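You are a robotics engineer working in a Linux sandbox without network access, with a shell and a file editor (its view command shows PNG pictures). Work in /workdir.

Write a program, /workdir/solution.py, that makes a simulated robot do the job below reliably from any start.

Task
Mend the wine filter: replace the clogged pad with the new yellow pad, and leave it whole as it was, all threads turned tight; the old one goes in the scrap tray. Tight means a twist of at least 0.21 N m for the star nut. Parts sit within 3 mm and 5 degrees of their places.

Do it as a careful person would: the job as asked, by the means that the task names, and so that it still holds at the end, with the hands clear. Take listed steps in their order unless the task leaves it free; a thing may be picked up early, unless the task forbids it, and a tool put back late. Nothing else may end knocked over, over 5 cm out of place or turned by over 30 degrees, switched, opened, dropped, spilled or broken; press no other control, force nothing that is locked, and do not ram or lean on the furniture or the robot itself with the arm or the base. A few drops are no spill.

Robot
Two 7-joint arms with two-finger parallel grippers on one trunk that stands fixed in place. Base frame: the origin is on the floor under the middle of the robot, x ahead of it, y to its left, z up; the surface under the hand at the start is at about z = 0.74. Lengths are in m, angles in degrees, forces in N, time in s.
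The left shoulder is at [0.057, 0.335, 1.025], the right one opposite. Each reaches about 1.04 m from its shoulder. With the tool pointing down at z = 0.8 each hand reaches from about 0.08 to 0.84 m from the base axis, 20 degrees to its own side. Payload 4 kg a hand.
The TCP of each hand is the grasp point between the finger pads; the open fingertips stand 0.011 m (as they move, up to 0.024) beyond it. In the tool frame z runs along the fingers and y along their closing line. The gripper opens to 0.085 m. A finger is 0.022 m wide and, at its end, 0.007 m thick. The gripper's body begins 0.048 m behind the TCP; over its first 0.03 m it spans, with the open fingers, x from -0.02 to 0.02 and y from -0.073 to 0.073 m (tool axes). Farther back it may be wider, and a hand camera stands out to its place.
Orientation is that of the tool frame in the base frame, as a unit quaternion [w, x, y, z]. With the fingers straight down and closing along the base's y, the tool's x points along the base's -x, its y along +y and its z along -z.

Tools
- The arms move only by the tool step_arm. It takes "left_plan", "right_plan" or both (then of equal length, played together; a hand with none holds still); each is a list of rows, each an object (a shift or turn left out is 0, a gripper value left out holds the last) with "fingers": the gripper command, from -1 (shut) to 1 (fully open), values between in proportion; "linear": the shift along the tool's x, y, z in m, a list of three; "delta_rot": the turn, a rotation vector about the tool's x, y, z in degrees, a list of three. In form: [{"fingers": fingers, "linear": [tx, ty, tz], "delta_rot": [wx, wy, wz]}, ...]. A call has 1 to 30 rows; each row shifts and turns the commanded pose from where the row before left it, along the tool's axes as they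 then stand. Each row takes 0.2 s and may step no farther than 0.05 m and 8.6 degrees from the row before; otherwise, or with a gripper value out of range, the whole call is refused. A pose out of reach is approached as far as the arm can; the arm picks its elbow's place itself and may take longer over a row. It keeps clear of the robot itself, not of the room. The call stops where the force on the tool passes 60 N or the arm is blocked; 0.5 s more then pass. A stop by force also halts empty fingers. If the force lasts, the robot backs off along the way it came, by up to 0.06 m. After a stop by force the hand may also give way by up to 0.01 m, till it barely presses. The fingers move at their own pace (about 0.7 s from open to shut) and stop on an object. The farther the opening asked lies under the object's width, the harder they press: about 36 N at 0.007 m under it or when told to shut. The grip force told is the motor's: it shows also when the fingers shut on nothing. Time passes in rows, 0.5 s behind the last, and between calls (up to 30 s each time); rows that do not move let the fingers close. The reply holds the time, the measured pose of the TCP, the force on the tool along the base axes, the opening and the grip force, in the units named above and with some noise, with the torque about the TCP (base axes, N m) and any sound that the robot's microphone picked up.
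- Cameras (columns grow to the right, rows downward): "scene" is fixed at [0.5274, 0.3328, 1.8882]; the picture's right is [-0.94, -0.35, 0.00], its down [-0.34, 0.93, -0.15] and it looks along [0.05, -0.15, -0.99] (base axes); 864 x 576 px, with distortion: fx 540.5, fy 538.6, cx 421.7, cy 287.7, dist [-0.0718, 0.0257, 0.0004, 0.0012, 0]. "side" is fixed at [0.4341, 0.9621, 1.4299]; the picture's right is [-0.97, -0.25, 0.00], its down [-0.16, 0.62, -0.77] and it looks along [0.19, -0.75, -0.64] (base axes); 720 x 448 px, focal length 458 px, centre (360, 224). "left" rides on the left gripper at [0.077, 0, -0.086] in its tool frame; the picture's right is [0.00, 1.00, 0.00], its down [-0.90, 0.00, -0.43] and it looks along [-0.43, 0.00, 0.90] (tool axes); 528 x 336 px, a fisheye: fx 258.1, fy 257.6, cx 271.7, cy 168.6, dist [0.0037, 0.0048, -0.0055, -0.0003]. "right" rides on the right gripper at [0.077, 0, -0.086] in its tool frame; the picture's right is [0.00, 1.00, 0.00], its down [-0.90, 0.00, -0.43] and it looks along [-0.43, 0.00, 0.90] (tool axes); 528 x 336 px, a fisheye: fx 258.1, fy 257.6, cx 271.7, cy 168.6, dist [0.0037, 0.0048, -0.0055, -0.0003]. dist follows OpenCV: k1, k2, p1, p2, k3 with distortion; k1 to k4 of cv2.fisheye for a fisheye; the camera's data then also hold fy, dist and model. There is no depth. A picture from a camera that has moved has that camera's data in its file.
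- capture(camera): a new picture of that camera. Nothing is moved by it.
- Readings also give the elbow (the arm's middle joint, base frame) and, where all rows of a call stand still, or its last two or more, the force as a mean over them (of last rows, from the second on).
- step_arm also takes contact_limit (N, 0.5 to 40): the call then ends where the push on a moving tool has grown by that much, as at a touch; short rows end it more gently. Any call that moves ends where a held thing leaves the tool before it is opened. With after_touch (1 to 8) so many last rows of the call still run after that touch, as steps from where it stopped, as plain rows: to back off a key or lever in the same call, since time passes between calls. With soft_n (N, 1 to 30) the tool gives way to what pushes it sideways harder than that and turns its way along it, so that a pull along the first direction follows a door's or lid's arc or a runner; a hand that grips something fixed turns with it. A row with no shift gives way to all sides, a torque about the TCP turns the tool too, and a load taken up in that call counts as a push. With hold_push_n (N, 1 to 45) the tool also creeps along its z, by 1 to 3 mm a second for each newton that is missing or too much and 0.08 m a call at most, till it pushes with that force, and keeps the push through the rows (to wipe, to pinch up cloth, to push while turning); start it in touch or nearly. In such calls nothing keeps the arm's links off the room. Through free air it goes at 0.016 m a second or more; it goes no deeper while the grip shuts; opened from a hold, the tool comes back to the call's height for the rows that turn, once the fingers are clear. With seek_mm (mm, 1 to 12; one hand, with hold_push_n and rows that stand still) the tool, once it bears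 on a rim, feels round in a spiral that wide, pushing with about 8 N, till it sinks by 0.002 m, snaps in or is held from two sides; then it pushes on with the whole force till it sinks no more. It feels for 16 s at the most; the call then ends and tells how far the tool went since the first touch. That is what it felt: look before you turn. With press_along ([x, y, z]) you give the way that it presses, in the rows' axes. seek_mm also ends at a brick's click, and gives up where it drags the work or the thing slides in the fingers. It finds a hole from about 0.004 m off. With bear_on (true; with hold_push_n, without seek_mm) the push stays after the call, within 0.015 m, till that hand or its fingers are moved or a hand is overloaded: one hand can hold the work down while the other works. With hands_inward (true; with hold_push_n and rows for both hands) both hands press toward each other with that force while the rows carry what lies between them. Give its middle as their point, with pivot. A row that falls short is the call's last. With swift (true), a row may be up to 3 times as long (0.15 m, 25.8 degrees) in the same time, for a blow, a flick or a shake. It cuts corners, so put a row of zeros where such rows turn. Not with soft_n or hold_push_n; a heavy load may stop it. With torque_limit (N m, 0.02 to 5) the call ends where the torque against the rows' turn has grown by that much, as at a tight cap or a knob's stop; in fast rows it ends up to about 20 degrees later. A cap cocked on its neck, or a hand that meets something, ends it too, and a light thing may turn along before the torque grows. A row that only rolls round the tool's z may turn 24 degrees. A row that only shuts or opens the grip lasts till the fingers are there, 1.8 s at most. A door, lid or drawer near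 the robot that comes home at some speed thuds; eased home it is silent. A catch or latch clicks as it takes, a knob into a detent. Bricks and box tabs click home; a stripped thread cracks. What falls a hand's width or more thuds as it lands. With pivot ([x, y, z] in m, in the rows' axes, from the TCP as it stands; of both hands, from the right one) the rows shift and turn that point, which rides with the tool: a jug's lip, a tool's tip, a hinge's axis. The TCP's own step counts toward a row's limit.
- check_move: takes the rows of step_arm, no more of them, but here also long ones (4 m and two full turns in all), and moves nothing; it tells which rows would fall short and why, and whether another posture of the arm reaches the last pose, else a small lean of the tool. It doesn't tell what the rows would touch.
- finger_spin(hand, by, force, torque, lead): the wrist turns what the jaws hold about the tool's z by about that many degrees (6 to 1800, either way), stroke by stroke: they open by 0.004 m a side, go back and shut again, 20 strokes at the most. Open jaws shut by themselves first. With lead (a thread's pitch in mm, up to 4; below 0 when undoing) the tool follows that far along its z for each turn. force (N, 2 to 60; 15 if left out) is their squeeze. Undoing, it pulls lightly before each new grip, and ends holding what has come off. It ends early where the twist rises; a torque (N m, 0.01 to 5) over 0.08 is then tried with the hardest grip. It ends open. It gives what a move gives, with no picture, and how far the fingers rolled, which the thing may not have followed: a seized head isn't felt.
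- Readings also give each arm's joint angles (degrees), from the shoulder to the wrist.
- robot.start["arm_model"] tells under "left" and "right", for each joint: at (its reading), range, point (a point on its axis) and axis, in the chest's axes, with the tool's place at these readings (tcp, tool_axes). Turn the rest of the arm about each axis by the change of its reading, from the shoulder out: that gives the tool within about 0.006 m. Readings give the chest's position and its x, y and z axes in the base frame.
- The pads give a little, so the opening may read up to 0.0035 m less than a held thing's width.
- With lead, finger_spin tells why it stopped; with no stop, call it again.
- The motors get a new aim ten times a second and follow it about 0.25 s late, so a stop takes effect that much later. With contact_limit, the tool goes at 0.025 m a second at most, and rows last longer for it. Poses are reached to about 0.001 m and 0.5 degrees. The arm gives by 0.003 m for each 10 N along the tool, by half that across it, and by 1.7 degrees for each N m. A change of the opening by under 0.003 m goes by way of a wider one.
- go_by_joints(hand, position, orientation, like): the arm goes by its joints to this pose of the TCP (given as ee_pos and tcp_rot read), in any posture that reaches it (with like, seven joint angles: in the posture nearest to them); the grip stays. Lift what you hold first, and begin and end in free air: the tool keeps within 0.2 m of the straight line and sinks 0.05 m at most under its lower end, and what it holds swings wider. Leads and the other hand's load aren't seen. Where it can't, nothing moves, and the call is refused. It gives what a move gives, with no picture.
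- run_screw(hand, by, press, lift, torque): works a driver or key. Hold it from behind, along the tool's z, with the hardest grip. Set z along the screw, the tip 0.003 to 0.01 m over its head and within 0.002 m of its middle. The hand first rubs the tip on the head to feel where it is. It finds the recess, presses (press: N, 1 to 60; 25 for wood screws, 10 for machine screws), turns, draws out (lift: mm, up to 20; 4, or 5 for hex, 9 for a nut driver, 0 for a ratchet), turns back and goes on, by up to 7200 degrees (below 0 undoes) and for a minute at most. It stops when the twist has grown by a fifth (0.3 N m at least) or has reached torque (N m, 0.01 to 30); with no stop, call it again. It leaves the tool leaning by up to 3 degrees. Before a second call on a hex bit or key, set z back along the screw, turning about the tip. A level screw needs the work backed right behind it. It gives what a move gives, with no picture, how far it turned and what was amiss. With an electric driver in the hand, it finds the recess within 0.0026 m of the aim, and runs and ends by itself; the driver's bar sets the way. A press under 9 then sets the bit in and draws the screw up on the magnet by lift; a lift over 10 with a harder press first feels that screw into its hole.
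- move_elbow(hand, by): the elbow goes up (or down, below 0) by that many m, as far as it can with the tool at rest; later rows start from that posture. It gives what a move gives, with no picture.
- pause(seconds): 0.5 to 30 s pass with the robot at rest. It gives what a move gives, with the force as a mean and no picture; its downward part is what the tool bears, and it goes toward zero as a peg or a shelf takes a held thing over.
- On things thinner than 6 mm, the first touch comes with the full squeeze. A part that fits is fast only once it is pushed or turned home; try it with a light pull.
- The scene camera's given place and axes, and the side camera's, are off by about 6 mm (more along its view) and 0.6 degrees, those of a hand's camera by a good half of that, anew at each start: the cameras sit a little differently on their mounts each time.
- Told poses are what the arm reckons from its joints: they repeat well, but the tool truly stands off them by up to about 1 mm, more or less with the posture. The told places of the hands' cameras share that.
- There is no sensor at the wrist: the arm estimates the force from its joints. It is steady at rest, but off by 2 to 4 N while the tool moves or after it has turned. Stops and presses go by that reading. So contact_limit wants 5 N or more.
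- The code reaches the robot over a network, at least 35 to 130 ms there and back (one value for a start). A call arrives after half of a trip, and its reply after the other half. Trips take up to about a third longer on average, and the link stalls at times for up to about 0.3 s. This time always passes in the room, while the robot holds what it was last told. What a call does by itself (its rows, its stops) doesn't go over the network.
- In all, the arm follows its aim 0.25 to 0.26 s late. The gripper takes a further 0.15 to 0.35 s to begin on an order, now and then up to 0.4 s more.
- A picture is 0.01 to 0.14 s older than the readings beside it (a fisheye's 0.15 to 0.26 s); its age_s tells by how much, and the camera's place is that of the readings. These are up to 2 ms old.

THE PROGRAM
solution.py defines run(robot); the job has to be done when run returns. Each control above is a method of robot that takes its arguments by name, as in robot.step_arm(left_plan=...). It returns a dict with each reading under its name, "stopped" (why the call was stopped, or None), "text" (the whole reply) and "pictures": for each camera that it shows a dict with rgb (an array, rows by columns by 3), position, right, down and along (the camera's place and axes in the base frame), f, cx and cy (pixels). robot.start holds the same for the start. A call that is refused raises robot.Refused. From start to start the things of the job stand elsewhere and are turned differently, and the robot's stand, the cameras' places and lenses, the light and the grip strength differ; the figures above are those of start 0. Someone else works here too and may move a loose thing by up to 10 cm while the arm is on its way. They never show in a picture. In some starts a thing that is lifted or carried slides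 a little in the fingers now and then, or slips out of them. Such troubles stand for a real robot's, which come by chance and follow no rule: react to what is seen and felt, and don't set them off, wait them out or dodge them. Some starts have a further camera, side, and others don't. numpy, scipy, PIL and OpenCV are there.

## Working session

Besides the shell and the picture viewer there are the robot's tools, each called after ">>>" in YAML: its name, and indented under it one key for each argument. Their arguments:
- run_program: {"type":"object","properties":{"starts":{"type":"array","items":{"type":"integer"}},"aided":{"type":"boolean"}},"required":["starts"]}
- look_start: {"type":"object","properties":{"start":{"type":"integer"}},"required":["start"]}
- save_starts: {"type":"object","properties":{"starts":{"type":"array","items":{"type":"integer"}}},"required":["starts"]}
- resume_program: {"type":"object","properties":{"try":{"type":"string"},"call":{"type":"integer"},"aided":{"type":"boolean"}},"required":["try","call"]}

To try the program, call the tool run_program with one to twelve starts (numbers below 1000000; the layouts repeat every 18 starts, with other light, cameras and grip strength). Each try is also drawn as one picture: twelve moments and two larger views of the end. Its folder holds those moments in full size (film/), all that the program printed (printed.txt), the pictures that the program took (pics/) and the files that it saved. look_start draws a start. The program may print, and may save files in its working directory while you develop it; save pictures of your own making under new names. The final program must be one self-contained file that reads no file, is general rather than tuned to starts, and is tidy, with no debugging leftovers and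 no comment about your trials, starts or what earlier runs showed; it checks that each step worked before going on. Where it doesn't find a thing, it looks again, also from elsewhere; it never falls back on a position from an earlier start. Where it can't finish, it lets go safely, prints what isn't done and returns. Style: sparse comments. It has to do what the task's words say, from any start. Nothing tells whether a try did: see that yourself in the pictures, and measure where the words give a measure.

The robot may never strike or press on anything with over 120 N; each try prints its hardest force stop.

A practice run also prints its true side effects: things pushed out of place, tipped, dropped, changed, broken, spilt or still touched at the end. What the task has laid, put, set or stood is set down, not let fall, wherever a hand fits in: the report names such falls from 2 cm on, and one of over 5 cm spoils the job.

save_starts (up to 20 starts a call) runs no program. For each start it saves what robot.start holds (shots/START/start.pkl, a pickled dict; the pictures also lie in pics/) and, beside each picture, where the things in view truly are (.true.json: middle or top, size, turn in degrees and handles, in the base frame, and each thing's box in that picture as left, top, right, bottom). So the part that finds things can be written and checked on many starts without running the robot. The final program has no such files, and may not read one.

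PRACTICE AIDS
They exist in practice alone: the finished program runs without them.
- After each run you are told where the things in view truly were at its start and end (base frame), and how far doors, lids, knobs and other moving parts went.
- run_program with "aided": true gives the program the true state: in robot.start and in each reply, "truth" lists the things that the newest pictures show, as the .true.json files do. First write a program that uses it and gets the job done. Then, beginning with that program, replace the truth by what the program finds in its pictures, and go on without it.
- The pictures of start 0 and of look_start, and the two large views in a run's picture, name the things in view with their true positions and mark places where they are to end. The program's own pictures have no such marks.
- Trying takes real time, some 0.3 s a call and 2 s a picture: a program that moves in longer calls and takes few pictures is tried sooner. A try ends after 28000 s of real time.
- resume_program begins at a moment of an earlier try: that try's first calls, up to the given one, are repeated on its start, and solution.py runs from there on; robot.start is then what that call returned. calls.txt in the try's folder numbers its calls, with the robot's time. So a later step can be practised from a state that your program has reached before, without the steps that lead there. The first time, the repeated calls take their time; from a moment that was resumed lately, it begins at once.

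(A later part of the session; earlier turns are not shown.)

```bash
cd /workdir && cat dev/vis.py && cat dev/harness.py && cat dev/build.py
```

```text
"""Mend the wine filter: take it apart, scrap the clogged pad, rebuild it on the yellow pad.

The left hand does the work and finds every part with its own camera, by matching the part's
outline. Poses are 4x4 matrices in the base frame. A part's origin is the middle of its underside,
with x along its length and z up.
"""
import copy
import itertools

import cv2
import numpy as np
from scipy.spatial.transform import Rotation

TABLE = 0.74
TRAY_FLOOR, RAIL_TOP = 0.004, 0.022
STUD_X, STUD_TOP, PITCH = 0.07, 0.08, 0.00125
SHOULDER = np.array([0.057, 0.335, 1.025])
HAND_LENGTH, REACH, MAX_OPENING = 0.3095, 0.715, 0.085
WORK_AREA = np.array([[0.25, -0.45], [0.86, 0.8]])


# ---------------------------------------------------------------- poses

def shift(x=0.0, y=0.0, z=0.0):
    pose = np.eye(4)
    pose[:3, 3] = x, y, z
    return pose


def turn(x=0.0, y=0.0, z=0.0):
    pose = np.eye(4)
    pose[:3, :3] = Rotation.from_rotvec([x, y, z], degrees=True).as_matrix()
    return pose


def flat(x, y, z, yaw):
    return shift(x, y, z) @ turn(z=yaw)


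def nudge(step):
    return shift(*step[:3]) @ turn(*step[3:])


def between(a, b):
    """The shift (m) and turn (degrees) that lead from pose a to pose b, in a's axes."""
    rel = np.linalg.inv(a) @ b
    return np.r_[rel[:3, 3], Rotation.from_matrix(rel[:3, :3]).as_rotvec(degrees=True)]


def place(pose, points):
    return np.asarray(points, float) @ pose[:3, :3].T + pose[:3, 3]


def yaw_of(pose):
    return np.degrees(np.arctan2(pose[1, 0], pose[0, 0]))


def tilt_of(pose):
    return np.degrees(np.arccos(np.clip(pose[2, 2], -1, 1)))


def wrap(angle, period=360):
    return (angle + period / 2) % period - period / 2


def nearest_twin(pose, like, period=180):
    """The same symmetric thing, described with the yaw nearest to that of `like`."""
    return pose @ turn(z=period * round(wrap(yaw_of(like) - yaw_of(pose)) / period))


# ---------------------------------------------------------------- shapes

def above(value, limit, width):
    return np.clip((value - limit) / width + 0.5, 0, 1)


# How well a pixel matches a material, from its redness, blueness and brightness against the table's.
def is_blue(r, b, light):
    return above(b - r, 0.45, 0.16) * above(-r, 0.1, 0.1)


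def is_yellow(r, b, light):
    return above(-b, 0.12, 0.1) * above(-r, -0.12, 0.08) * above(light, -0.9, 0.3)


def is_red(r, b, light):
    return above(r, 0.36, 0.2) * above(r - 1.5 * b, 0.2, 0.2)


def is_wine(r, b, light):
    return above(r, 0.27, 0.16) * above(b, 0.17, 0.12)


def is_pale(r, b, light):
    return above(b - r, 0.13, 0.1) * above(r - b, -0.55, 0.12) * above(b, 0.04, 0.06) * above(light, -0.95, 0.3)


def is_black(r, b, light):
    return above(-light, 0.75, 0.3) * above(-r, -0.12, 0.1) * above(r - b, -0.58, 0.15) * above(b, 0.04, 0.1)


def is_knob(r, b, light):
    walls = above(-light, 1.15, 0.3) * above(-r, -0.12, 0.06) * above(r - b, -0.5, 0.15)
    return np.maximum(is_black(r, b, light - 0.35), walls)


def is_brown(r, b, light):
    return above(-light, 0.4, 0.2) * above(r, 0.03, 0.06) * above(-r, -0.4, 0.1) * above(-b, -0.12, 0.1)


def rectangle(a, b):
    return [(a, -b), (a, b), (-a, b), (-a, -b)]


def eared(reach, width, half=0.052):
    side = [(half, -half), (half, -width), (reach, -width), (reach, width), (half, width), (half, half)]
    return side + [(-x, -y) for x, y in side]


def ring(radius, z, angles):
    angles = np.radians(angles)
    return np.c_[radius * np.cos(angles), radius * np.sin(angles), np.full(len(angles), z)]


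class Shape:
    """An upright prism of one material. `boxes` (half length, half width, height) are the room it takes."""

    small, period = False, 180

    def __init__(self, name, outline, bottom, top, material, boxes, corner=0.003, spacing=0.004, share=0.6):
        self.name, self.bottom, self.top, self.material = name, bottom, top, material
        self.boxes, self.least_share = boxes, share
        self.outline = np.array(outline)
        self.radius = np.linalg.norm(self.outline, axis=1).max()
        points, tangents = [], []
        for a, b in zip(self.outline, np.roll(self.outline, -1, axis=0)):
            length = np.linalg.norm(b - a)
            along = (b - a) / length
            count = max(1, int((length - 2 * corner) / spacing))
            for i in range(count):
                points.append(a + along * (corner + (i + 0.5) * (length - 2 * corner) / count))
                tangents.append([*along, 0])
        self.points, self.tangents = np.array(points), np.array(tangents)

    def rim(self, z):
        return np.c_[self.points, np.full(len(self.points), z)]

    def silhouette(self, eye):
        """Points, tangents and weights of the outline seen from `eye` (own axes).

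        Where a wall shows, the outline is its lower edge, which shadows make less sure.
        """
        wall = np.cross(eye - self.rim(0), self.tangents)[:, 2] > 0
        return np.c_[self.points, np.where(wall, self.bottom, self.top)], self.tangents, np.where(wall, 0.5, 1.0)


class Part(Shape):
    """A part of the filter: its height in the stack, where the TCP holds it and its width there."""

    def __init__(self, *shape, seat, hold, width, **options):
        super().__init__(*shape, **options)
        self.seat, self.hold, self.width = seat, hold @ DOWN, width


class Nut(Part):
    """A six-lobed knob on a round hub. Its outline is known from every side."""

    small, period = True, 60
    KNOB_MIDDLE, HEIGHT = 0.02, 0.026
    UPRIGHT = np.eye(4)
    ON_SIDE = shift(-0.013, 0, 0.0145) @ turn(y=90) @ turn(z=30)
    UPSIDE_DOWN = shift(z=HEIGHT) @ turn(y=180)

    def __init__(self, name, stud):
        lobes = np.add.outer(np.arange(30, 360, 60), [-6, 6]).ravel()
        super().__init__(name, ring(0.0162, 0, lobes)[:, :2], 0, self.HEIGHT, is_knob, [(0.0165, 0.0165, self.HEIGHT)],
                         corner=0, seat=0.068, hold=shift(z=0.031), width=0.0285)
        self.stud = stud
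        self.bodies = [np.r_[ring(0.0164, 0.013, lobes), ring(0.0164, 0.0242, lobes), ring(0.0148, 0.026, lobes)],
                       np.vstack([ring(0.0089, z, np.arange(0, 360, 20)) for z in (0, 0.013)])]

    def silhouette(self, eye):
        frame = Rotation.align_vectors([eye - [0, 0, 0.015]], [[0, 0, 1]])[0].as_matrix()

        def seen(points):
            local = (points - eye) @ frame
            return (1000 * local[:, :2] / -local[:, 2:]).astype(np.float32)

        hulls = [body[cv2.convexHull(seen(body), returnPoints=False).ravel()] for body in self.bodies]
        points, tangents = [], []
        for hull, other in zip(hulls, map(seen, hulls[::-1])):
            for a, b in zip(hull, np.roll(hull, -1, axis=0)):
                length = np.linalg.norm(b - a)
                count = max(1, round(length / 0.0022))
                samples = a + (b - a) * (np.arange(count)[:, None] + 0.5) / count
                for point, pixel in zip(samples, seen(samples)):
                    if cv2.pointPolygonTest(other, tuple(map(float, pixel)), True) < -2:
                        points.append(point)
                        tangents.append((b - a) / length)
        return np.array(points), np.array(tangents), np.ones(len(points))


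DOWN = turn(y=180)
PAD, SLAB = eared(0.112, 0.014), eared(0.092, 0.021)
PAD_BOXES = [(0.052, 0.052, 0.004), (0.112, 0.014, 0.004)]
SLAB_BOXES = [(0.052, 0.052, 0.012), (0.092, 0.021, 0.012)]
BASE = Shape("filter base", rectangle(0.095, 0.07), 0, 0.022, is_blue,
             [(0.095, 0.07, 0.022), (0.07, 0.097, 0.017), (0.052, 0.052, 0.036), (0.075, 0.005, STUD_TOP)], corner=0.005)
TRAY = Shape("scrap tray", rectangle(0.135, 0.075), 0, 0.021, is_black, [(0.135, 0.075, 0.022)],
             corner=0.018, spacing=0.007)
BOARD = Shape("pad board", rectangle(0.13, 0.145), 0, 0.01, is_brown, [(0.13, 0.145, 0.01), (0.045, 0.135, RAIL_TOP)],
              corner=0.006, spacing=0.008, share=0.5)
CLOGGED = Part("clogged pad", PAD, 0, 0.004, is_wine, PAD_BOXES, seat=0.036, hold=shift(0.097, 0, 0.021), width=0.028)
YELLOW = Part("yellow pad", PAD, 0, 0.004, is_yellow, PAD_BOXES, seat=0.036, hold=shift(0.097, 0, 0.021), width=0.028)
PLATE = Part("red plate", SLAB, 0, 0.012, is_red, SLAB_BOXES, seat=0.04, hold=shift(0.078, 0, 0.024), width=0.042,
             share=0.5)
WHITE = Part("white pad", PAD, 0, 0.004, is_pale, PAD_BOXES, seat=0.052, hold=shift(0.106, 0, 0.021), width=0.028)
HEAD = Part("filter head", SLAB, 0.012, 0.012, is_pale, SLAB_BOXES + [(0.015, 0.015, 0.073)], seat=0.056,
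            hold=flat(0, 0, 0.046, 90), width=0.03)
NUTS = [Nut("first star nut", STUD_X), Nut("second star nut", -STUD_X)]


# ---------------------------------------------------------------- vision

def camera_pose(picture):
    pose = shift(*picture["position"])
    axes = np.column_stack([picture["right"], picture["down"], picture["along"]])
    pose[:3, :3] = Rotation.from_matrix(axes).as_matrix()
    return pose


def fingertip(opening):
    """How far the fingertips stand beyond the TCP."""
    return 0.024 - 0.013 * (opening / MAX_OPENING) ** 3


def tints(rgb):
    logs = np.log(np.asarray(rgb, np.float32) + 4)
    return logs[..., 0] - logs[..., 1], logs[..., 2] - logs[..., 1], logs[..., 1]


def sample(image, pixels):
    pixels = np.asarray(pixels, np.float32)
    grid = pixels.reshape(len(pixels), -1, 2)
    values = cv2.remap(image, grid[..., 0], grid[..., 1], cv2.INTER_LINEAR)
    return values.reshape(pixels.shape[:-1] + image.shape[2:])


class View:
    """One picture of the hand camera."""

    def __init__(self, picture, on_tool, mount, opening, table_tint=None):
        self.lens = picture["f"], picture["fy"], picture["cx"], picture["cy"], picture["dist"]
        self.told = camera_pose(picture)
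        self.tool = self.told @ np.linalg.inv(on_tool)
        self.remount(mount)
        self.rgb = np.asarray(picture["rgb"], np.float32)
        self.clear = self.unhidden(opening)
        smooth = cv2.GaussianBlur(self.rgb, (0, 0), 0.9)
        red, blue, light = tints(smooth)
        exposed = (self.clear > 0) & (smooth.max(axis=2) < 250)
        if table_tint is None:
            wood = exposed & (light > np.percentile(light[exposed], 50))
            table_tint = np.median(red[wood]), np.median(blue[wood])
        self.table_tint = table_tint
        red, blue = red - table_tint[0], blue - table_tint[1]
        # A red channel that has run into its limit hides how red the pixel is.
        red = np.where(smooth[..., 0] > 250, np.maximum(red, -0.5 * blue.clip(0, 0.2)), red)
        wood = (self.clear > 0) & (np.abs(red) < 0.05) & (np.abs(blue) < 0.07)
        self.colour = red, blue, light - np.percentile(light[wood] if wood.sum() > 500 else light, 55)
        self.matches = {}

    def remount(self, mount):
        self.pose = self.told @ nudge(mount)

    def project(self, points):
        fx, fy, cx, cy, k = self.lens
        x, y, z = np.moveaxis((points - self.pose[:3, 3]) @ self.pose[:3, :3], -1, 0)
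        radius = np.hypot(x, y) + 1e-12
        angle = np.minimum(np.arctan2(radius, z), 1.45)
        a2 = angle * angle
        scale = angle * (1 + a2 * (k[0] + a2 * (k[1] + a2 * (k[2] + a2 * k[3])))) / radius
        return np.stack([fx * x * scale + cx, fy * y * scale + cy], axis=-1)

    def unhidden(self, opening):
        """1 where the picture shows the room, 0 on the gripper and outside the lens circle."""
        fx, _, cx, cy, _ = self.lens
        mask = np.zeros(self.rgb.shape[:2], np.uint8)
        cv2.circle(mask, (int(cx), int(cy)), int(1.0 * fx), 1, -1)
        mask[:2], mask[-2:], mask[:, :2], mask[:, -2:] = 0, 0, 0, 0
        inner, tip = opening / 2, fingertip(opening)
        for side in (1, -1):
            pad = [(x, y, z) for x in (-0.012, 0.012) for y in (inner - 0.0005, inner + 0.009)
                   for z in (tip + 0.0005, tip - 0.04)]
            knuckle = [(x, y, tip - 0.036) for x in (-0.015, 0.015) for y in (inner, inner + 0.034)]
            root = [(x, y, -0.07) for x in (-0.02, 0.02) for y in (0.012, 0.075)]
            back = [(0.012, inner + 0.011, tip - 0.004)] + pad[1::2] + [(0.014, inner + 0.016, tip - 0.04)]
            palm = [(x, y, z) for x in (-0.02, 0.02) for y in (0, 0.04) for z in (-0.046, -0.08)]
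            for body in (pad, knuckle + root, back, palm):
                pixels = self.project(place(self.tool, np.array(body) * [1, side, 1]))
                cv2.fillConvexPoly(mask, cv2.convexHull(pixels.round().astype(np.int32)), 0)
        return mask.astype(np.float32)

    def match(self, material):
        if material not in self.matches:
            self.matches[material] = material(*self.colour).astype(np.float32)
        return self.matches[material] * self.clear

    def without(self, things):
        """The same view, leaving out what these (shape, pose) pairs cover."""
        cover = np.zeros(self.clear.shape, np.uint8)
        for shape, pose in things:
            for z in (0, shape.top / 2, shape.top):
                cv2.fillPoly(cover, [self.project(place(pose, shape.rim(z))).round().astype(np.int32)], 1)
        view = copy.copy(self)
        view.clear = self.clear * (1 - cv2.dilate(cover, np.ones((5, 5), np.uint8)))
        return view


def search(shape, view, level, span, count=3):
    """The likeliest poses of a shape that lies flat on the x-y plane of the pose `level`."""
    cell = 0.001 if shape.small else 0.002
    margin = int((shape.radius + 0.012) / cell)
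    size = int(span / cell) + margin
    axis = np.arange(-size, size + 1) * cell
    x, y = np.meshgrid(axis, axis)
    pixels = view.project(place(level, np.stack([x, y, np.full_like(x, shape.top)], axis=-1)))
    evidence = 2 * sample(view.match(shape.material), pixels) - sample(view.clear, pixels)
    band = np.ones((9, 9), np.uint8)
    best = np.full((len(axis) - 2 * margin,) * 2, -1.0)
    best_yaw = np.zeros_like(best)
    for yaw in np.arange(0, shape.period, 30 if shape.small else 4):
        body = np.zeros((2 * margin + 1,) * 2, np.uint8)
        corners = (shape.outline @ turn(z=yaw)[:2, :2].T / cell + margin) * 16
        cv2.fillPoly(body, [corners.round().astype(np.int32)], 1, shift=4)
        inside, outside = body - cv2.erode(body, band), cv2.dilate(body, band) - body
        template = (inside / inside.sum() - outside / outside.sum()).astype(np.float32)
        score = cv2.matchTemplate(evidence, template, cv2.TM_CCORR) / 2
        best_yaw[score > best] = yaw
        best = np.maximum(best, score)
    poses = []
    while len(poses) < count and best.max() > 0.15:
        row, column = np.unravel_index(best.argmax(), best.shape)
        poses.append(level @ flat(axis[column + margin], axis[row + margin], 0, best_yaw[row, column]))
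        cv2.circle(best, (int(column), int(row)), int(0.4 * shape.radius / cell), -1.0, -1)
    return poses


class Edges:
    """Where a view shows the outline of a shape, within `reach` pixels of where `pose` puts it."""

    def __init__(self, shape, view, pose, reach):
        self.view = view
        points, tangents, weight = shape.silhouette(place(np.linalg.inv(pose), view.pose[:3, 3]))
        pixels = view.project(place(pose, points))
        along = view.project(place(pose, points + 0.0005 * tangents)) - pixels
        along /= np.linalg.norm(along, axis=1, keepdims=True)
        normal = np.c_[-along[:, 1], along[:, 0]]
        steps = np.arange(-reach - 3, reach + 3.01, 0.5)
        grid = (pixels[:, None, None] + steps[None, :, None, None] * normal[:, None, None]
                + np.arange(-2, 3)[None, None, :, None] * (0.5 if shape.small else 1) * along[:, None, None])
        profile = sample(view.rgb, grid).mean(axis=2)
        match = sample(view.match(shape.material), grid).mean(axis=2)
        seen = sample(view.clear, grid).min(axis=2)[:, np.abs(steps) <= 3].min(axis=1) > 0.99
        slope = np.linalg.norm(profile[:, 7:-5] - profile[:, 5:-7], axis=2)
        contrast = slope / (np.linalg.norm(profile[:, 6:-6], axis=2) + 60)
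        inner, outer = match[:, :-12], match[:, 12:]
        steps = steps[6:-6]
        peak = np.zeros_like(slope, bool)
        peak[:, 1:-1] = (slope[:, 1:-1] >= slope[:, :-2]) & (slope[:, 1:-1] > slope[:, 2:])
        merit = peak * contrast / (contrast + 0.04) * inner * (1 - 0.6 * outer)
        index = (merit * (1 - 0.5 * np.abs(steps) / reach)).argmax(axis=1).clip(1, len(steps) - 2)
        rows = np.arange(len(points))
        a, b, c = slope[rows, index - 1], slope[rows, index], slope[rows, index + 1]
        offset = steps[index] + 0.25 * (a - c) / np.minimum(a - 2 * b + c, -1e-6)
        found = seen & (merit[rows, index] > 0.14)
        self.seen, self.found = seen, found
        self.points, self.normal = points[found], normal[found]
        self.pixels = (pixels + offset[:, None] * normal)[found]
        self.weight = weight[found]

    def misses(self, pose):
        return np.sum((self.view.project(place(pose, self.points)) - self.pixels) * self.normal, axis=1)


def descend(misses, weight, start, centre, spread, scale):
    """A few steps of robust least squares, with a Gaussian prior on the parameters."""
    values = start.copy()
    jacobian = None
    for _ in range(4):
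        now = misses(values)
        if jacobian is None:
            jacobian = np.column_stack([(misses(values + 1e-3 * step) - now) / 1e-3 for step in np.diag(spread)])
        w = weight / (1 + (now / scale) ** 2) ** 2 / 0.5 ** 2
        lhs = jacobian.T @ (jacobian * w[:, None]) + np.eye(len(values))
        values = values - spread * np.linalg.solve(lhs, jacobian.T @ (w * now) + (values - centre) / spread)
    return values


LYING = np.array([0.02, 0.02, 1e-6, 1e-4, 1e-4, 10])
LEVEL = np.array([0.02, 0.02, 0.01, 0.3, 0.3, 10])
LOOSE = np.array([0.02, 0.02, 0.01, 10, 10, 10])


class Fit:
    """A shape's pose, refined on its edges. `share` is the part of the visible outline that agrees.

    `spread` tells how far the guess may be off, along and about the base axes.
    """

    def __init__(self, shape, view, guess, spread=LYING, reaches=(8, 5, 3, 2)):
        origin = shift(*guess[:3, 3])
        attitude = np.linalg.inv(origin) @ guess

        def pose(v):
            return origin @ nudge(v[:6]) @ attitude

        spread = np.r_[spread, 0.1]
        values = np.zeros(7)
        self.pose, self.count, self.share, self.good = guess, 0, 0.0, False
        for reach in reaches[1:] if shape.small else reaches:
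            edges = Edges(shape, view, pose(values), reach)
            if len(edges.points) < 6:
                return
            values = descend(lambda v: edges.misses(pose(v)) + v[6], edges.weight,
                             values, np.zeros(7), spread, 0.5 * reach)
        self.pose, self.edges = pose(values), edges
        agree = np.abs(edges.misses(self.pose) + values[6]) < 1.0
        self.count = int(agree.sum())
        self.share = self.count / edges.seen.sum()
        self.visible = edges.seen.mean()
        weakest = np.linalg.eigvalsh(edges.normal[agree].T @ edges.normal[agree])[0]
        self.good = self.share >= shape.least_share and weakest >= (1.5 if shape.small else 5)


def calibrate(views, bases):
    """The hand camera's error of mounting, from views of the closed filter taken all round it."""
    origin = flat(*bases[0][:2, 3], TABLE, yaw_of(bases[0]))
    spread = np.r_[[0.005] * 3, [0.4] * 3, 0.01, 0.01, 3, 0.001, 0.001, 1, 0.15, 0.15, 0.001]
    values = np.zeros(len(spread))

    def poses(v):
        base = origin @ flat(v[6], v[7], 0, v[8])
        return (BASE, base @ shift(z=v[14]), v[12]), (HEAD, base @ flat(v[9], v[10], HEAD.seat, v[11]), v[13])

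    def misses(v):
        for view in views:
            view.remount(v[:6])
        return np.concatenate([e.misses(pose) + bias for shape, pose, bias in poses(v) for e in edges[shape]])

    edges = {BASE: [Edges(BASE, view, base, 3) for view, base in zip(views, bases)], HEAD: []}
    for scale in (10, 3, 1.5, 1, 0.7):
        weight = np.concatenate([np.where(e.weight < 1, 0.1, 1) for e in edges[BASE] + edges[HEAD]])
        values = descend(misses, weight, values, np.zeros(len(spread)), spread, scale)
        scatter = np.median(np.abs(misses(values)))
        if scale < 10:
            edges = {shape: [Edges(shape, view, pose, 3) for view in views] for shape, pose, _ in poses(values)}
    return values[:6], origin @ flat(values[6], values[7], 0, values[8]), scatter


# ================= DEV
import pickle, time, sys, os, base64, traceback
np.set_printoptions(precision=2, suppress=True, linewidth=200)
ALL = {s.name: s for s in [BASE, TRAY, BOARD, CLOGGED, YELLOW, PLATE, WHITE, HEAD, *NUTS]}
_T0 = time.time(); _LOG = open('log.txt', 'w'); _N = [CALL0, 0]; _TRUTH = [[]]
def L(*a):
    print(*a, file=_LOG); _LOG.flush()
def ps(T): return '(%.1f %.1f %.1f|%.2f t%.1f)' % (*(T[:3, 3] * 1e3), yaw_of(T), tilt_of(T))
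def pt(T): return ps(T @ DOWN)
class Spy:
    def __init__(s, r): s.r = r; s.start = r.start; s.Refused = r.Refused
    def __getattr__(s, name):
        def call(**k):
            r = getattr(s.r, name)(**k); _N[0] += 1
            if r.get('truth'): _TRUTH[0] = r['truth']
            if name == 'capture':
                _N[1] += 1; p = dict(r['pictures']['left']); rgb = p.pop('rgb')
                p['png'] = cv2.imencode('.png', np.asarray(rgb))[1].tobytes()
                pickle.dump({'p': p, 'truth': r.get('truth'), 'opening': JOB.hand.opening, 'state': state(JOB)}, open('c%03d.pkl' % _N[0], 'wb'))
                L('  #%d capture' % _N[0]); return r
            f = sys._getframe(1); who = []
            while f and f.f_code.co_name not in ('run', '<lambda>') and len(who) < 4: who.append(f.f_code.co_name); f = f.f_back
            w, x, y, z = r['left_tcp_rot']; T = shift(*r['left_ee_pos']); T[:3, :3] = Rotation.from_quat([x, y, z, w]).as_matrix()
            ex = [l for l in r['text'].split('\n') if not l.startswith(('left_', 'right_', 'time', 'chest', 'left joints allow', 'right joints allow'))]
            L('  #%d %s t%.0f/%d %s j7 %.0f F%s T%.2f w%.1f/%.0f %s %s' % (_N[0], '<'.join(w for w in who if w != 'play'), r['time'], time.time() - _T0, pt(T), r['left_joint angles'][6], np.round(r['left_force'], 1), r['left_wrist_torque'][2], r['left_grip_width'] * 1e3, r['left_finger_force'], (r['stopped'] or '')[:110], ex or ''))
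            return r
        return call
def state(j):
    return dict(mount=j.mount, on_tool=j.on_tool, tint=j.first_view.table_tint, where={k.name: v for k, v in j.where.items()}, stack=[k.name for k in j.stack], held=j.held and j.held.name, lost=j.lost and j.lost.name, in_hand=j.in_hand)
def truth_of(shape):
    n = {'red plate': 'red filter plate', 'filter base': 'filter base'}.get(shape.name, 'star nut' if shape.small else shape.name)
    return [(t['centre'], t['yaw'], t['tilt']) for t in _TRUTH[0] if t['name'] == n]
_spot, _refit, _seated = Job.spot, Job.refit, Job.seated
def spot(self, shape, view, near=None):
    p = _spot(self, shape, view, near)
    f = self.fit(shape, view, p, LYING, reaches=(2, 2)) if p is not None else None
    L('    spot', shape.name, p is not None and ps(p) + ' n%d sh%.2f' % (f.count, f.share), 'exp', near is not None and ps(near), truth_of(shape) or ''); return p
def refit(self, view):
    b = self.in_hand; r = _refit(self, view); f = Fit(self.held, view, view.tool @ self.in_hand, reaches=(2, 2))
    L('    refit', self.held.name, between(np.linalg.inv(self.held.hold), self.in_hand) * [1e3, 1e3, 1e3, 1, 1, 1], 'n%d sh%.2f' % (f.count, f.share), 'KEPT' if b is self.in_hand else '', ps(view.tool @ self.in_hand), truth_of(self.held) or ''); return r
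def seated(self, part):
    r = _seated(self, part); L('    seated', part.name, r, truth_of(part)); return r
Job.spot, Job.refit, Job.seated = spot, refit, seated
def run(robot):
    global JOB
    robot = Spy(robot); first = 0
    if RESUME:
        first, st = pickle.loads(base64.b64decode(RESUME))
        job = Job.__new__(Job); job.robot = robot; JOB = job
        job.hand = Hand(robot, 'left', robot.pause(seconds=0.5))
        job.mount, job.on_tool, job.in_hand = st['mount'], st['on_tool'], st['in_hand']
        job.first_view = type('V', (), {'table_tint': st['tint']})
        job.where = {ALL[k]: v for k, v in st['where'].items()}; job.stack = {ALL[k] for k in st['stack']}; job.held = ALL.get(st["held"]); job.lost = ALL.get(st.get("lost"))
    else:
        job = JOB = Job(robot)
    steps = job.steps()
    for i, (name, step) in enumerate(steps):
        if i < first: continue
        if i > LAST: break
        pickle.dump((i, _N[0], state(job)), open('stage%02d.pkl' % i, 'wb')); L('STAGE', i, name, 'at call', _N[0])
        try: job.carry_out(step)
        except Exception as e:
            L(traceback.format_exc()); print('FAILED', i, name, repr(e)); return
        if i == 0: L('mount', job.mount * [1e3, 1e3, 1e3, 1, 1, 1], ps(job.where[BASE]))
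    pickle.dump((i, _N[0], state(job)), open('stage%02d.pkl' % (i if i > LAST else i + 1), 'wb'))
    print('END', time.time() - _T0)
import sys,pickle,base64
# build.py final | dev [last] [stagefile]
s=open('dev/vis.py').read()+open('dev/task.py').read()
if sys.argv[1]=='dev':
    last=int(sys.argv[2]) if len(sys.argv)>2 else 99; res=None; c=0
    if len(sys.argv)>3:
        i,c,st=pickle.load(open(sys.argv[3],'rb')); res=base64.b64encode(pickle.dumps((i,st))); print('resume at call',c,'stage',i)
    s+='\nLAST=%d\nRESUME=%r\nCALL0=%d\n'%(last,res,c)+open('dev/harness.py').read()
open('solution.py','w').write(s); compile(s,'s','exec')
```

```bash
cd /workdir && sed -n 270,395p dev/task.py
```

```text
            return [Fit(shape, view, spot @ way, lying) for way in ways]
        if not isinstance(shape, Part):
            first = self.fit(shape, view, guess, lying, reaches=(14, 8, 5))
            return [self.fit(shape, view, first.pose, lying)]
        fits = [Fit(shape, view, guess, LOOSE, reaches=(12, 8, 5, 3, 2))]
        for x, y in ((0, 15), (0, -15), (15, 0), (-15, 0)) * int(fits[0].share < 0.8):
            fits.append(Fit(shape, view, guess @ turn(x, y), LOOSE, reaches=(12, 8, 5, 3, 2)))
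        return fits

    def spot(self, shape, view, near=None):
        """The pose of a thing in a view, or None. It is sought where it last was, then all round."""
        fits = []
        if near is not None:
            loose = not shape.small and tilt_of(near) > 1
            fits.append(self.fit(shape, view, near, LOOSE if loose else LYING if self.mount.any() else LEVEL))
            if fits[0].good and (fits[0].share > 0.8 or shape in self.stack) and shape is not self.lost:
                return fits[0].pose
            if shape in self.stack:
                return None
        height = view.pose[2, 3] - TABLE
        centre = place(view.pose, [0, 0, 0.9 * height])
        levels = (RAIL_TOP, 0, 0.05) if isinstance(shape, Part) and not shape.small else (0,)
        guesses = [guess for z in levels for guess in search(shape, view, shift(*centre[:2], TABLE + z), 0.1 + height,
                                                             count=6 if shape.small else 2)]
        guesses += [shift(*place(near, [0, 0, 0.013])[:2])] if shape.small and near is not None else []
        for guess in guesses:
            if self.plausible(shape, guess):
                fits += self.postures(shape, view, guess)
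        fits = [f for f in fits if f.good and f.visible > 0.3 and self.plausible(shape, f.pose)]
        if not fits:
            return None
        pose = max(fits, key=lambda f: f.share ** 2 * f.visible + 0.02 * (tilt_of(f.pose) < 5)).pose
        return self.rested(shape, view, pose) if isinstance(shape, Part) and not shape.small else pose

    def plausible(self, shape, pose):
        """On the table, and not another thing that looks alike."""
        alike = NUTS + [HEAD] if shape.small else [HEAD, WHITE] if shape in (HEAD, WHITE) else []
        others = [other for thing, other in self.things([shape]) if thing in alike and (shape.small or thing not in self.stack)]
        return (np.all((WORK_AREA[0] < pose[:2, 3]) & (pose[:2, 3] < WORK_AREA[1]))
                and all(gap(pose, other) > 0.022 for other in others))

    def rested(self, shape, view, pose):
        """The pose put on the surface that bears the part, where it lies flat."""
        if tilt_of(pose) < 4:
            heights = TABLE + np.array([0, TRAY_FLOOR, BOARD.top, RAIL_TOP])
            height = heights[np.abs(heights - pose[2, 3]).argmin()]
            fit = Fit(shape, view, levelled(pose, height))
            if abs(height - pose[2, 3]) < 0.006 and fit.good:
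                return fit.pose
        return pose

    def survey(self, shape):
        last = self.where.pop(shape, shift(0.58, 0.15))
        nearby = [(np.clip(last[0, 3], 0.4, 0.68), last[1, 3], np.clip(heading_of(self.hand.aim), 60, 240))]
        for x, y, heading in nearby + sorted(STATIONS, key=lambda s: gap(shift(*s[:2]), last)):
            self.travel(tool_at(x, y, 0.99, heading))
            pose = self.spot(shape, self.look())
            if pose is not None:
                self.where[shape] = pose
                return
        raise Trouble(f"the {shape.name} cannot be found")

    def locate(self, shape, stand):
        """Look at a thing from the tool pose `stand(its pose)`, until it is seen where it is expected."""
        if shape is self.lost:
            self.survey(shape)
        for _ in range(6):
            if shape not in self.where:
                self.survey(shape)
            expected = self.where[shape]
            self.travel(stand(expected))
            pose = self.spot(shape, self.look(), expected)
            if pose is None:
                self.survey(shape)
                continue
            self.where[shape] = nearest_twin(pose, expected) if not shape.small else pose
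            if gap(pose, expected) < 0.015:
                self.lost = None if shape is self.lost else self.lost
                return self.where[shape]
        raise Trouble(f"the {shape.name} cannot be made out")

    def over_filter(self, base):
        return self.facing(levelled(base, TABLE), DOWN, heading=heading_of(self.hand.aim)) @ shift(z=0.21) @ DOWN

    # -------- moving

    def travel(self, target, **options):
        """Go to a tool pose over the top of what is on the table."""
        hand = self.hand
        while stretch(target) > REACH:
            inward = SHOULDER[:2] - target[:2, 3]
            target = shift(*(0.004 * inward / np.linalg.norm(inward))) @ target
        points = hand_points(hand.opening)
        if self.held:
            points = np.r_[points, place(self.in_hand, np.r_[self.held.rim(0)[::3], [[0, 0, 0]]])]

        def clear(waypoints):
            pose = hand.aim
            for step in hand.route(waypoints, pace=0.015):
                pose = pose @ nudge(step)
                if self.clearance(place(pose, points)) < min(0.01, *margins):
                    return False
            return True

        margins = [self.clearance(place(pose, points)) - 0.002 for pose in (hand.aim, target)]
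        near = gap(hand.aim, target) < 0.05 and np.abs(between(hand.aim, target)[3:]).max() < 35
        for floor in ([0] if near else []) + list(TABLE + np.arange(0.09, 0.18, 0.012)):
            lifts = [floor - place(pose, points)[:, 2].min() for pose in (hand.aim, target)]
            waypoints = [raised(pose, lift) for pose, lift in zip((hand.aim, target), lifts) if lift > 0.002] + [target]
            if clear(waypoints):
                break
        for _ in range(2):
            if hand.move(*waypoints, **options):
                break
            self.check_grip()
            waypoints = waypoints[-2:]
        self.check_grip()

    def take(self, part, pose, tool):
        """Close the fingers on a part at this tool pose and lift it clear. False if that has failed."""
        hand = self.hand
        opening = part.width + (0.018 if part.small else 0.014)
        above = tool @ shift(z=-0.045 if part is HEAD else -0.03)
        self.travel(above, opening=opening)
        if hand.settle(above) and hand.lower(tool) < 0.006:
            if hand.stopped:
```

>>> run_program:
  starts: [16,0,2,5,12,7]
  aided: true

```text
start 16: the program ran to its end; ended at 498 s after 293 calls; force stops 0; side effects: fi clogged is still touched; picture: runs/011_start16/film.png
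truly, at the start (base frame, m): filter base middle [0.596, 0.187, 0.78], turned -96.0 degrees; yellow pad middle [0.569, 0.474, 0.764], turned -87.0 degrees; red filter plate middle [0.61, 0.186, 0.786], turned -96.0 degrees; white pad middle [0.61, 0.186, 0.794], turned -96.0 degrees; filter head middle [0.61, 0.186, 0.832], turned -96.0 degrees; star nut middle [0.618, 0.256, 0.821], turned -96.0 degrees; star nut middle [0.602, 0.116, 0.821], turned -96.0 degrees; clogged pad middle [0.61, 0.186, 0.778], turned -96.0 degrees; scrap top [0.625, -0.152, 0.744], turned -68.0 degrees; scrap tray middle [0.625, -0.152, 0.751], turned -68.0 degrees
truly, at the end (base frame, m): filter base middle [0.596, 0.187, 0.78], turned -96.0 degrees; yellow pad middle [0.569, 0.474, 0.764], turned -87.0 degrees; red filter plate middle [0.343, 0.35, 0.746], turned -90.0 degrees; white pad middle [0.704, 0.481, 0.764], turned -87.0 degrees; filter head middle [0.374, 0.1, 0.776], turned -90.0 degrees; star nut middle [0.467, 0.26, 0.753], turned -97.0 degrees; star nut middle [0.506, 0.02, 0.753], turned -97.0 degrees; clogged pad middle [0.678, 0.151, 0.972], turned 0.0 degrees; scrap top [0.625, -0.152, 0.744], turned -68.0 degrees; muslin middle [0.4, -0.533, 0.759], its own corners [[0.305, -0.573, 0.741], [0.348, -0.5, 0.741], [0.453, -0.508, 0.741], [0.394, -0.604, 0.742]], 23% lying open; blue glass cloth middle [0.576, -0.557, 0.76], its own corners [[0.573, -0.56, 0.741], [0.62, -0.44, 0.758], [0.628, -0.485, 0.771], [0.477, -0.613, 0.741]], 22% lying open; wine filter leaflet middle [0.942, 0.139, 0.873], turned -84.0 degrees; scrap tray middle [0.625, -0.152, 0.751], turned -68.0 degrees; pad board middle [0.644, 0.478, 0.751], turned -87.0 degrees
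FAILED 6 put the clogged pad in the scrap tray Trouble('the scrap tray cannot be made out')

start 0: the program ran to its end; ended at 429 s after 237 calls; force stops 0; side effects: fi clogged is still touched; picture: runs/011_start0/film.png
truly, at the start (base frame, m): filter base middle [0.699, 0.195, 0.78], turned -96.0 degrees; yellow pad middle [0.582, 0.49, 0.764], turned -87.0 degrees; red filter plate middle [0.713, 0.193, 0.786], turned -96.0 degrees; white pad middle [0.713, 0.193, 0.794], turned -96.0 degrees; filter head middle [0.713, 0.193, 0.832], turned -96.0 degrees; star nut middle [0.719, 0.263, 0.821], turned -96.0 degrees; star nut middle [0.706, 0.124, 0.821], turned -96.0 degrees; clogged pad middle [0.713, 0.193, 0.778], turned -96.0 degrees; scrap top [0.624, -0.158, 0.744], turned -98.0 degrees; scrap tray middle [0.624, -0.158, 0.751], turned -98.0 degrees
truly, at the end (base frame, m): filter base middle [0.699, 0.195, 0.78], turned -96.0 degrees; yellow pad middle [0.582, 0.49, 0.764], turned -87.0 degrees; red filter plate middle [0.472, -0.009, 0.746], turned -90.0 degrees; white pad middle [0.717, 0.499, 0.764], turned -87.0 degrees; filter head middle [0.434, 0.231, 0.776], turned -90.0 degrees; star nut middle [0.568, 0.26, 0.753], turned -95.0 degrees; star nut middle [0.557, 0.15, 0.753], turned -95.0 degrees; clogged pad middle [0.542, -0.19, 0.952], turned -98.0 degrees; scrap top [0.624, -0.158, 0.744], turned -98.0 degrees; scrap tray middle [0.624, -0.158, 0.751], turned -98.0 degrees; muslin middle [0.4, -0.533, 0.759], its own corners [[0.305, -0.573, 0.741], [0.348, -0.5, 0.741], [0.453, -0.509, 0.741], [0.394, -0.604, 0.742]], 23% lying open; blue glass cloth middle [0.575, -0.557, 0.76], its own corners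 [[0.573, -0.56, 0.741], [0.619, -0.44, 0.758], [0.627, -0.485, 0.771], [0.477, -0.613, 0.741]], 22% lying open
FAILED 6 put the clogged pad in the scrap tray Trouble('the scrap tray cannot be made out')

start 2: the program ran to its end; ended at 511 s after 296 calls; force stops 0; side effects: fi clogged is still touched; picture: runs/011_start2/film.png
truly, at the start (base frame, m): filter base middle [0.526, 0.166, 0.78], turned -55.0 degrees; yellow pad middle [0.558, 0.487, 0.764], turned -89.0 degrees; red filter plate middle [0.537, 0.174, 0.786], turned -55.0 degrees; white pad middle [0.537, 0.174, 0.794], turned -55.0 degrees; filter head middle [0.537, 0.174, 0.832], turned -55.0 degrees; star nut middle [0.497, 0.231, 0.821], turned -55.0 degrees; star nut middle [0.578, 0.117, 0.821], turned -55.0 degrees; clogged pad middle [0.537, 0.174, 0.778], turned -55.0 degrees; scrap top [0.572, -0.155, 0.744], turned -69.0 degrees; scrap tray middle [0.572, -0.155, 0.751], turned -69.0 degrees
truly, at the end (base frame, m): filter base middle [0.526, 0.166, 0.78], turned -55.0 degrees; yellow pad middle [0.558, 0.487, 0.764], turned -89.0 degrees; red filter plate middle [0.342, -0.119, 0.746], turned -90.0 degrees; white pad middle [0.695, 0.488, 0.764], turned -89.0 degrees; filter head middle [0.403, 0.47, 0.776], turned 90.0 degrees; star nut middle [0.416, 0.289, 0.753], turned 5.0 degrees; star nut middle [0.444, 0.039, 0.753], turned -54.0 degrees; clogged pad middle [0.679, 0.149, 0.972], turned -1.0 degrees; scrap top [0.572, -0.155, 0.744], turned -69.0 degrees; muslin middle [0.35, -0.533, 0.759], its own corners [[0.255, -0.573, 0.741], [0.298, -0.5, 0.741], [0.403, -0.508, 0.741], [0.344, -0.604, 0.742]], 23% lying open; wine filter leaflet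 middle [0.905, 0.153, 0.873], turned -90.0 degrees; blue glass cloth middle [0.526, -0.557, 0.76], its own corners [[0.523, -0.56, 0.741], [0.57, -0.44, 0.758], [0.578, -0.485, 0.771], [0.427, -0.613, 0.741]], 22% lying open; scrap tray middle [0.572, -0.155, 0.751], turned -69.0 degrees; pad board middle [0.633, 0.488, 0.751], turned -89.0 degrees
FAILED 6 put the clogged pad in the scrap tray Trouble('the scrap tray cannot be made out')

start 5: the program ran to its end; ended at 399 s after 219 calls; force stops 0; side effects: fi clogged is still touched; picture: runs/011_start5/film.png
truly, at the start (base frame, m): filter base middle [0.644, 0.177, 0.78], turned -112.0 degrees; yellow pad middle [0.609, 0.46, 0.764], turned -87.0 degrees; red filter plate middle [0.656, 0.172, 0.786], turned -112.0 degrees; white pad middle [0.656, 0.172, 0.794], turned -112.0 degrees; filter head middle [0.656, 0.172, 0.832], turned -112.0 degrees; star nut middle [0.682, 0.237, 0.821], turned -112.0 degrees; star nut middle [0.631, 0.107, 0.821], turned -112.0 degrees; clogged pad middle [0.656, 0.172, 0.778], turned -112.0 degrees; scrap top [0.625, -0.166, 0.744], turned -108.0 degrees; scrap tray middle [0.625, -0.166, 0.751], turned -108.0 degrees; pad board middle [0.684, 0.464, 0.751], turned -87.0 degrees
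truly, at the end (base frame, m): filter base middle [0.644, 0.177, 0.78], turned -112.0 degrees; yellow pad middle [0.609, 0.46, 0.764], turned -87.0 degrees; red filter plate middle [0.384, 0.351, 0.746], turned -90.0 degrees; white pad middle [0.746, 0.467, 0.764], turned -87.0 degrees; filter head middle [0.404, 0.131, 0.776], turned -90.0 degrees; star nut middle [0.527, 0.26, 0.753], turned -51.0 degrees; star nut middle [0.547, 0.02, 0.753], turned -51.0 degrees; clogged pad middle [0.521, -0.193, 0.967], turned -108.0 degrees; scrap top [0.625, -0.166, 0.744], turned -108.0 degrees; scrap tray middle [0.625, -0.166, 0.751], turned -108.0 degrees; muslin middle [0.4, -0.533, 0.759], its own corners [[0.305, -0.573, 0.741], [0.348, -0.5, 0.741], [0.453, -0.508, 0.741], [0.394, -0.604, 0.742]], 23% lying open; blue glass cloth middle [0.576, -0.557, 0.76], its own corners [[0.573, -0.56, 0.741], [0.62, -0.44, 0.758], [0.628, -0.485, 0.771], [0.477, -0.613, 0.741]], 22% lying open
FAILED 6 put the clogged pad in the scrap tray Trouble('the scrap tray cannot be made out')

start 12: the program ran to its end; ended at 523 s after 298 calls; force stops 0; side effects: fi clogged is still touched; picture: runs/011_start12/film.png
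truly, at the start (base frame, m): filter base middle [0.616, 0.153, 0.78], turned -71.0 degrees; yellow pad middle [0.602, 0.496, 0.764], turned -91.0 degrees; red filter plate middle [0.629, 0.158, 0.786], turned -71.0 degrees; white pad middle [0.629, 0.158, 0.794], turned -71.0 degrees; filter head middle [0.629, 0.158, 0.832], turned -71.0 degrees; star nut middle [0.605, 0.224, 0.821], turned -71.0 degrees; star nut middle [0.652, 0.092, 0.821], turned -71.0 degrees; clogged pad middle [0.629, 0.158, 0.778], turned -71.0 degrees; scrap top [0.616, -0.141, 0.744], turned -102.0 degrees; scrap tray middle [0.616, -0.141, 0.751], turned -102.0 degrees
truly, at the end (base frame, m): filter base middle [0.616, 0.153, 0.78], turned -71.0 degrees; yellow pad middle [0.602, 0.496, 0.764], turned -91.0 degrees; red filter plate middle [0.372, -0.01, 0.746], turned -90.0 degrees; white pad middle [0.74, 0.494, 0.764], turned -91.0 degrees; filter head middle [0.394, 0.201, 0.776], turned -90.0 degrees; star nut middle [0.525, 0.309, 0.753], turned -131.0 degrees; star nut middle [0.506, 0.05, 0.753], turned -70.0 degrees; clogged pad middle [0.677, 0.149, 0.971], turned 0.0 degrees; scrap top [0.616, -0.141, 0.744], turned -102.0 degrees; muslin middle [0.4, -0.533, 0.759], its own corners [[0.305, -0.573, 0.741], [0.348, -0.5, 0.741], [0.453, -0.509, 0.741], [0.394, -0.604, 0.742]], 23% lying open; wine filter leaflet middle [0.922, 0.096, 0.873], turned -80.0 degrees; scrap tray middle [0.616, -0.141, 0.751], turned -102.0 degrees; blue glass cloth middle [0.575, -0.557, 0.76], its own corners [[0.573, -0.56, 0.741], [0.619, -0.44, 0.758], [0.627, -0.485, 0.771], [0.477, -0.613, 0.741]], 22% lying open; pad board middle [0.677, 0.495, 0.751], turned -91.0 degrees
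FAILED 6 put the clogged pad in the scrap tray Trouble('the scrap tray cannot be made out')

start 7: the program ran to its end; ended at 334 s after 159 calls; force stops 0; side effects: none; picture: runs/011_start7/film.png
truly, at the start (base frame, m): filter base middle [0.583, 0.125, 0.78], turned -119.0 degrees; yellow pad middle [0.55, 0.433, 0.764], turned -98.0 degrees; red filter plate middle [0.595, 0.118, 0.786], turned -119.0 degrees; white pad middle [0.595, 0.118, 0.794], turned -119.0 degrees; filter head middle [0.595, 0.118, 0.832], turned -119.0 degrees; star nut middle [0.628, 0.18, 0.821], turned -119.0 degrees; star nut middle [0.562, 0.057, 0.821], turned -119.0 degrees; clogged pad middle [0.595, 0.118, 0.778], turned -119.0 degrees; scrap top [0.549, -0.188, 0.744], turned -87.0 degrees; scrap tray middle [0.549, -0.188, 0.751], turned -87.0 degrees
truly, at the end (base frame, m): filter base middle [0.583, 0.125, 0.78], turned -119.0 degrees; yellow pad middle [0.55, 0.433, 0.764], turned -98.0 degrees; red filter plate middle [0.595, 0.118, 0.786], turned -119.0 degrees; white pad middle [0.595, 0.118, 0.794], turned -119.0 degrees; filter head middle [0.595, 0.118, 0.832], turned -119.0 degrees; star nut middle [0.494, 0.25, 0.753], turned -58.0 degrees; star nut middle [0.621, -0.027, 0.754], turned 74.0 degrees; clogged pad middle [0.595, 0.118, 0.778], turned -119.0 degrees; scrap top [0.551, -0.191, 0.744], turned -88.0 degrees; scrap tray middle [0.551, -0.191, 0.751], turned -88.0 degrees; wine filter leaflet middle [0.917, 0.073, 0.873], turned -88.0 degrees; muslin middle [0.35, -0.583, 0.759], its own corners [[0.255, -0.623, 0.741], [0.298, -0.55, 0.741], [0.403, -0.558, 0.741], [0.344, -0.654, 0.742]], 23% lying open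; blue glass cloth middle [0.526, -0.607, 0.76], its own corners [[0.523, -0.61, 0.741], [0.57, -0.49, 0.758], [0.578, -0.535, 0.771], [0.427, -0.663, 0.741]], 22% lying open
The second star nut has slipped out of the fingers.
FAILED 2 take off the second nut Trouble('the second star nut cannot be picked up')
```

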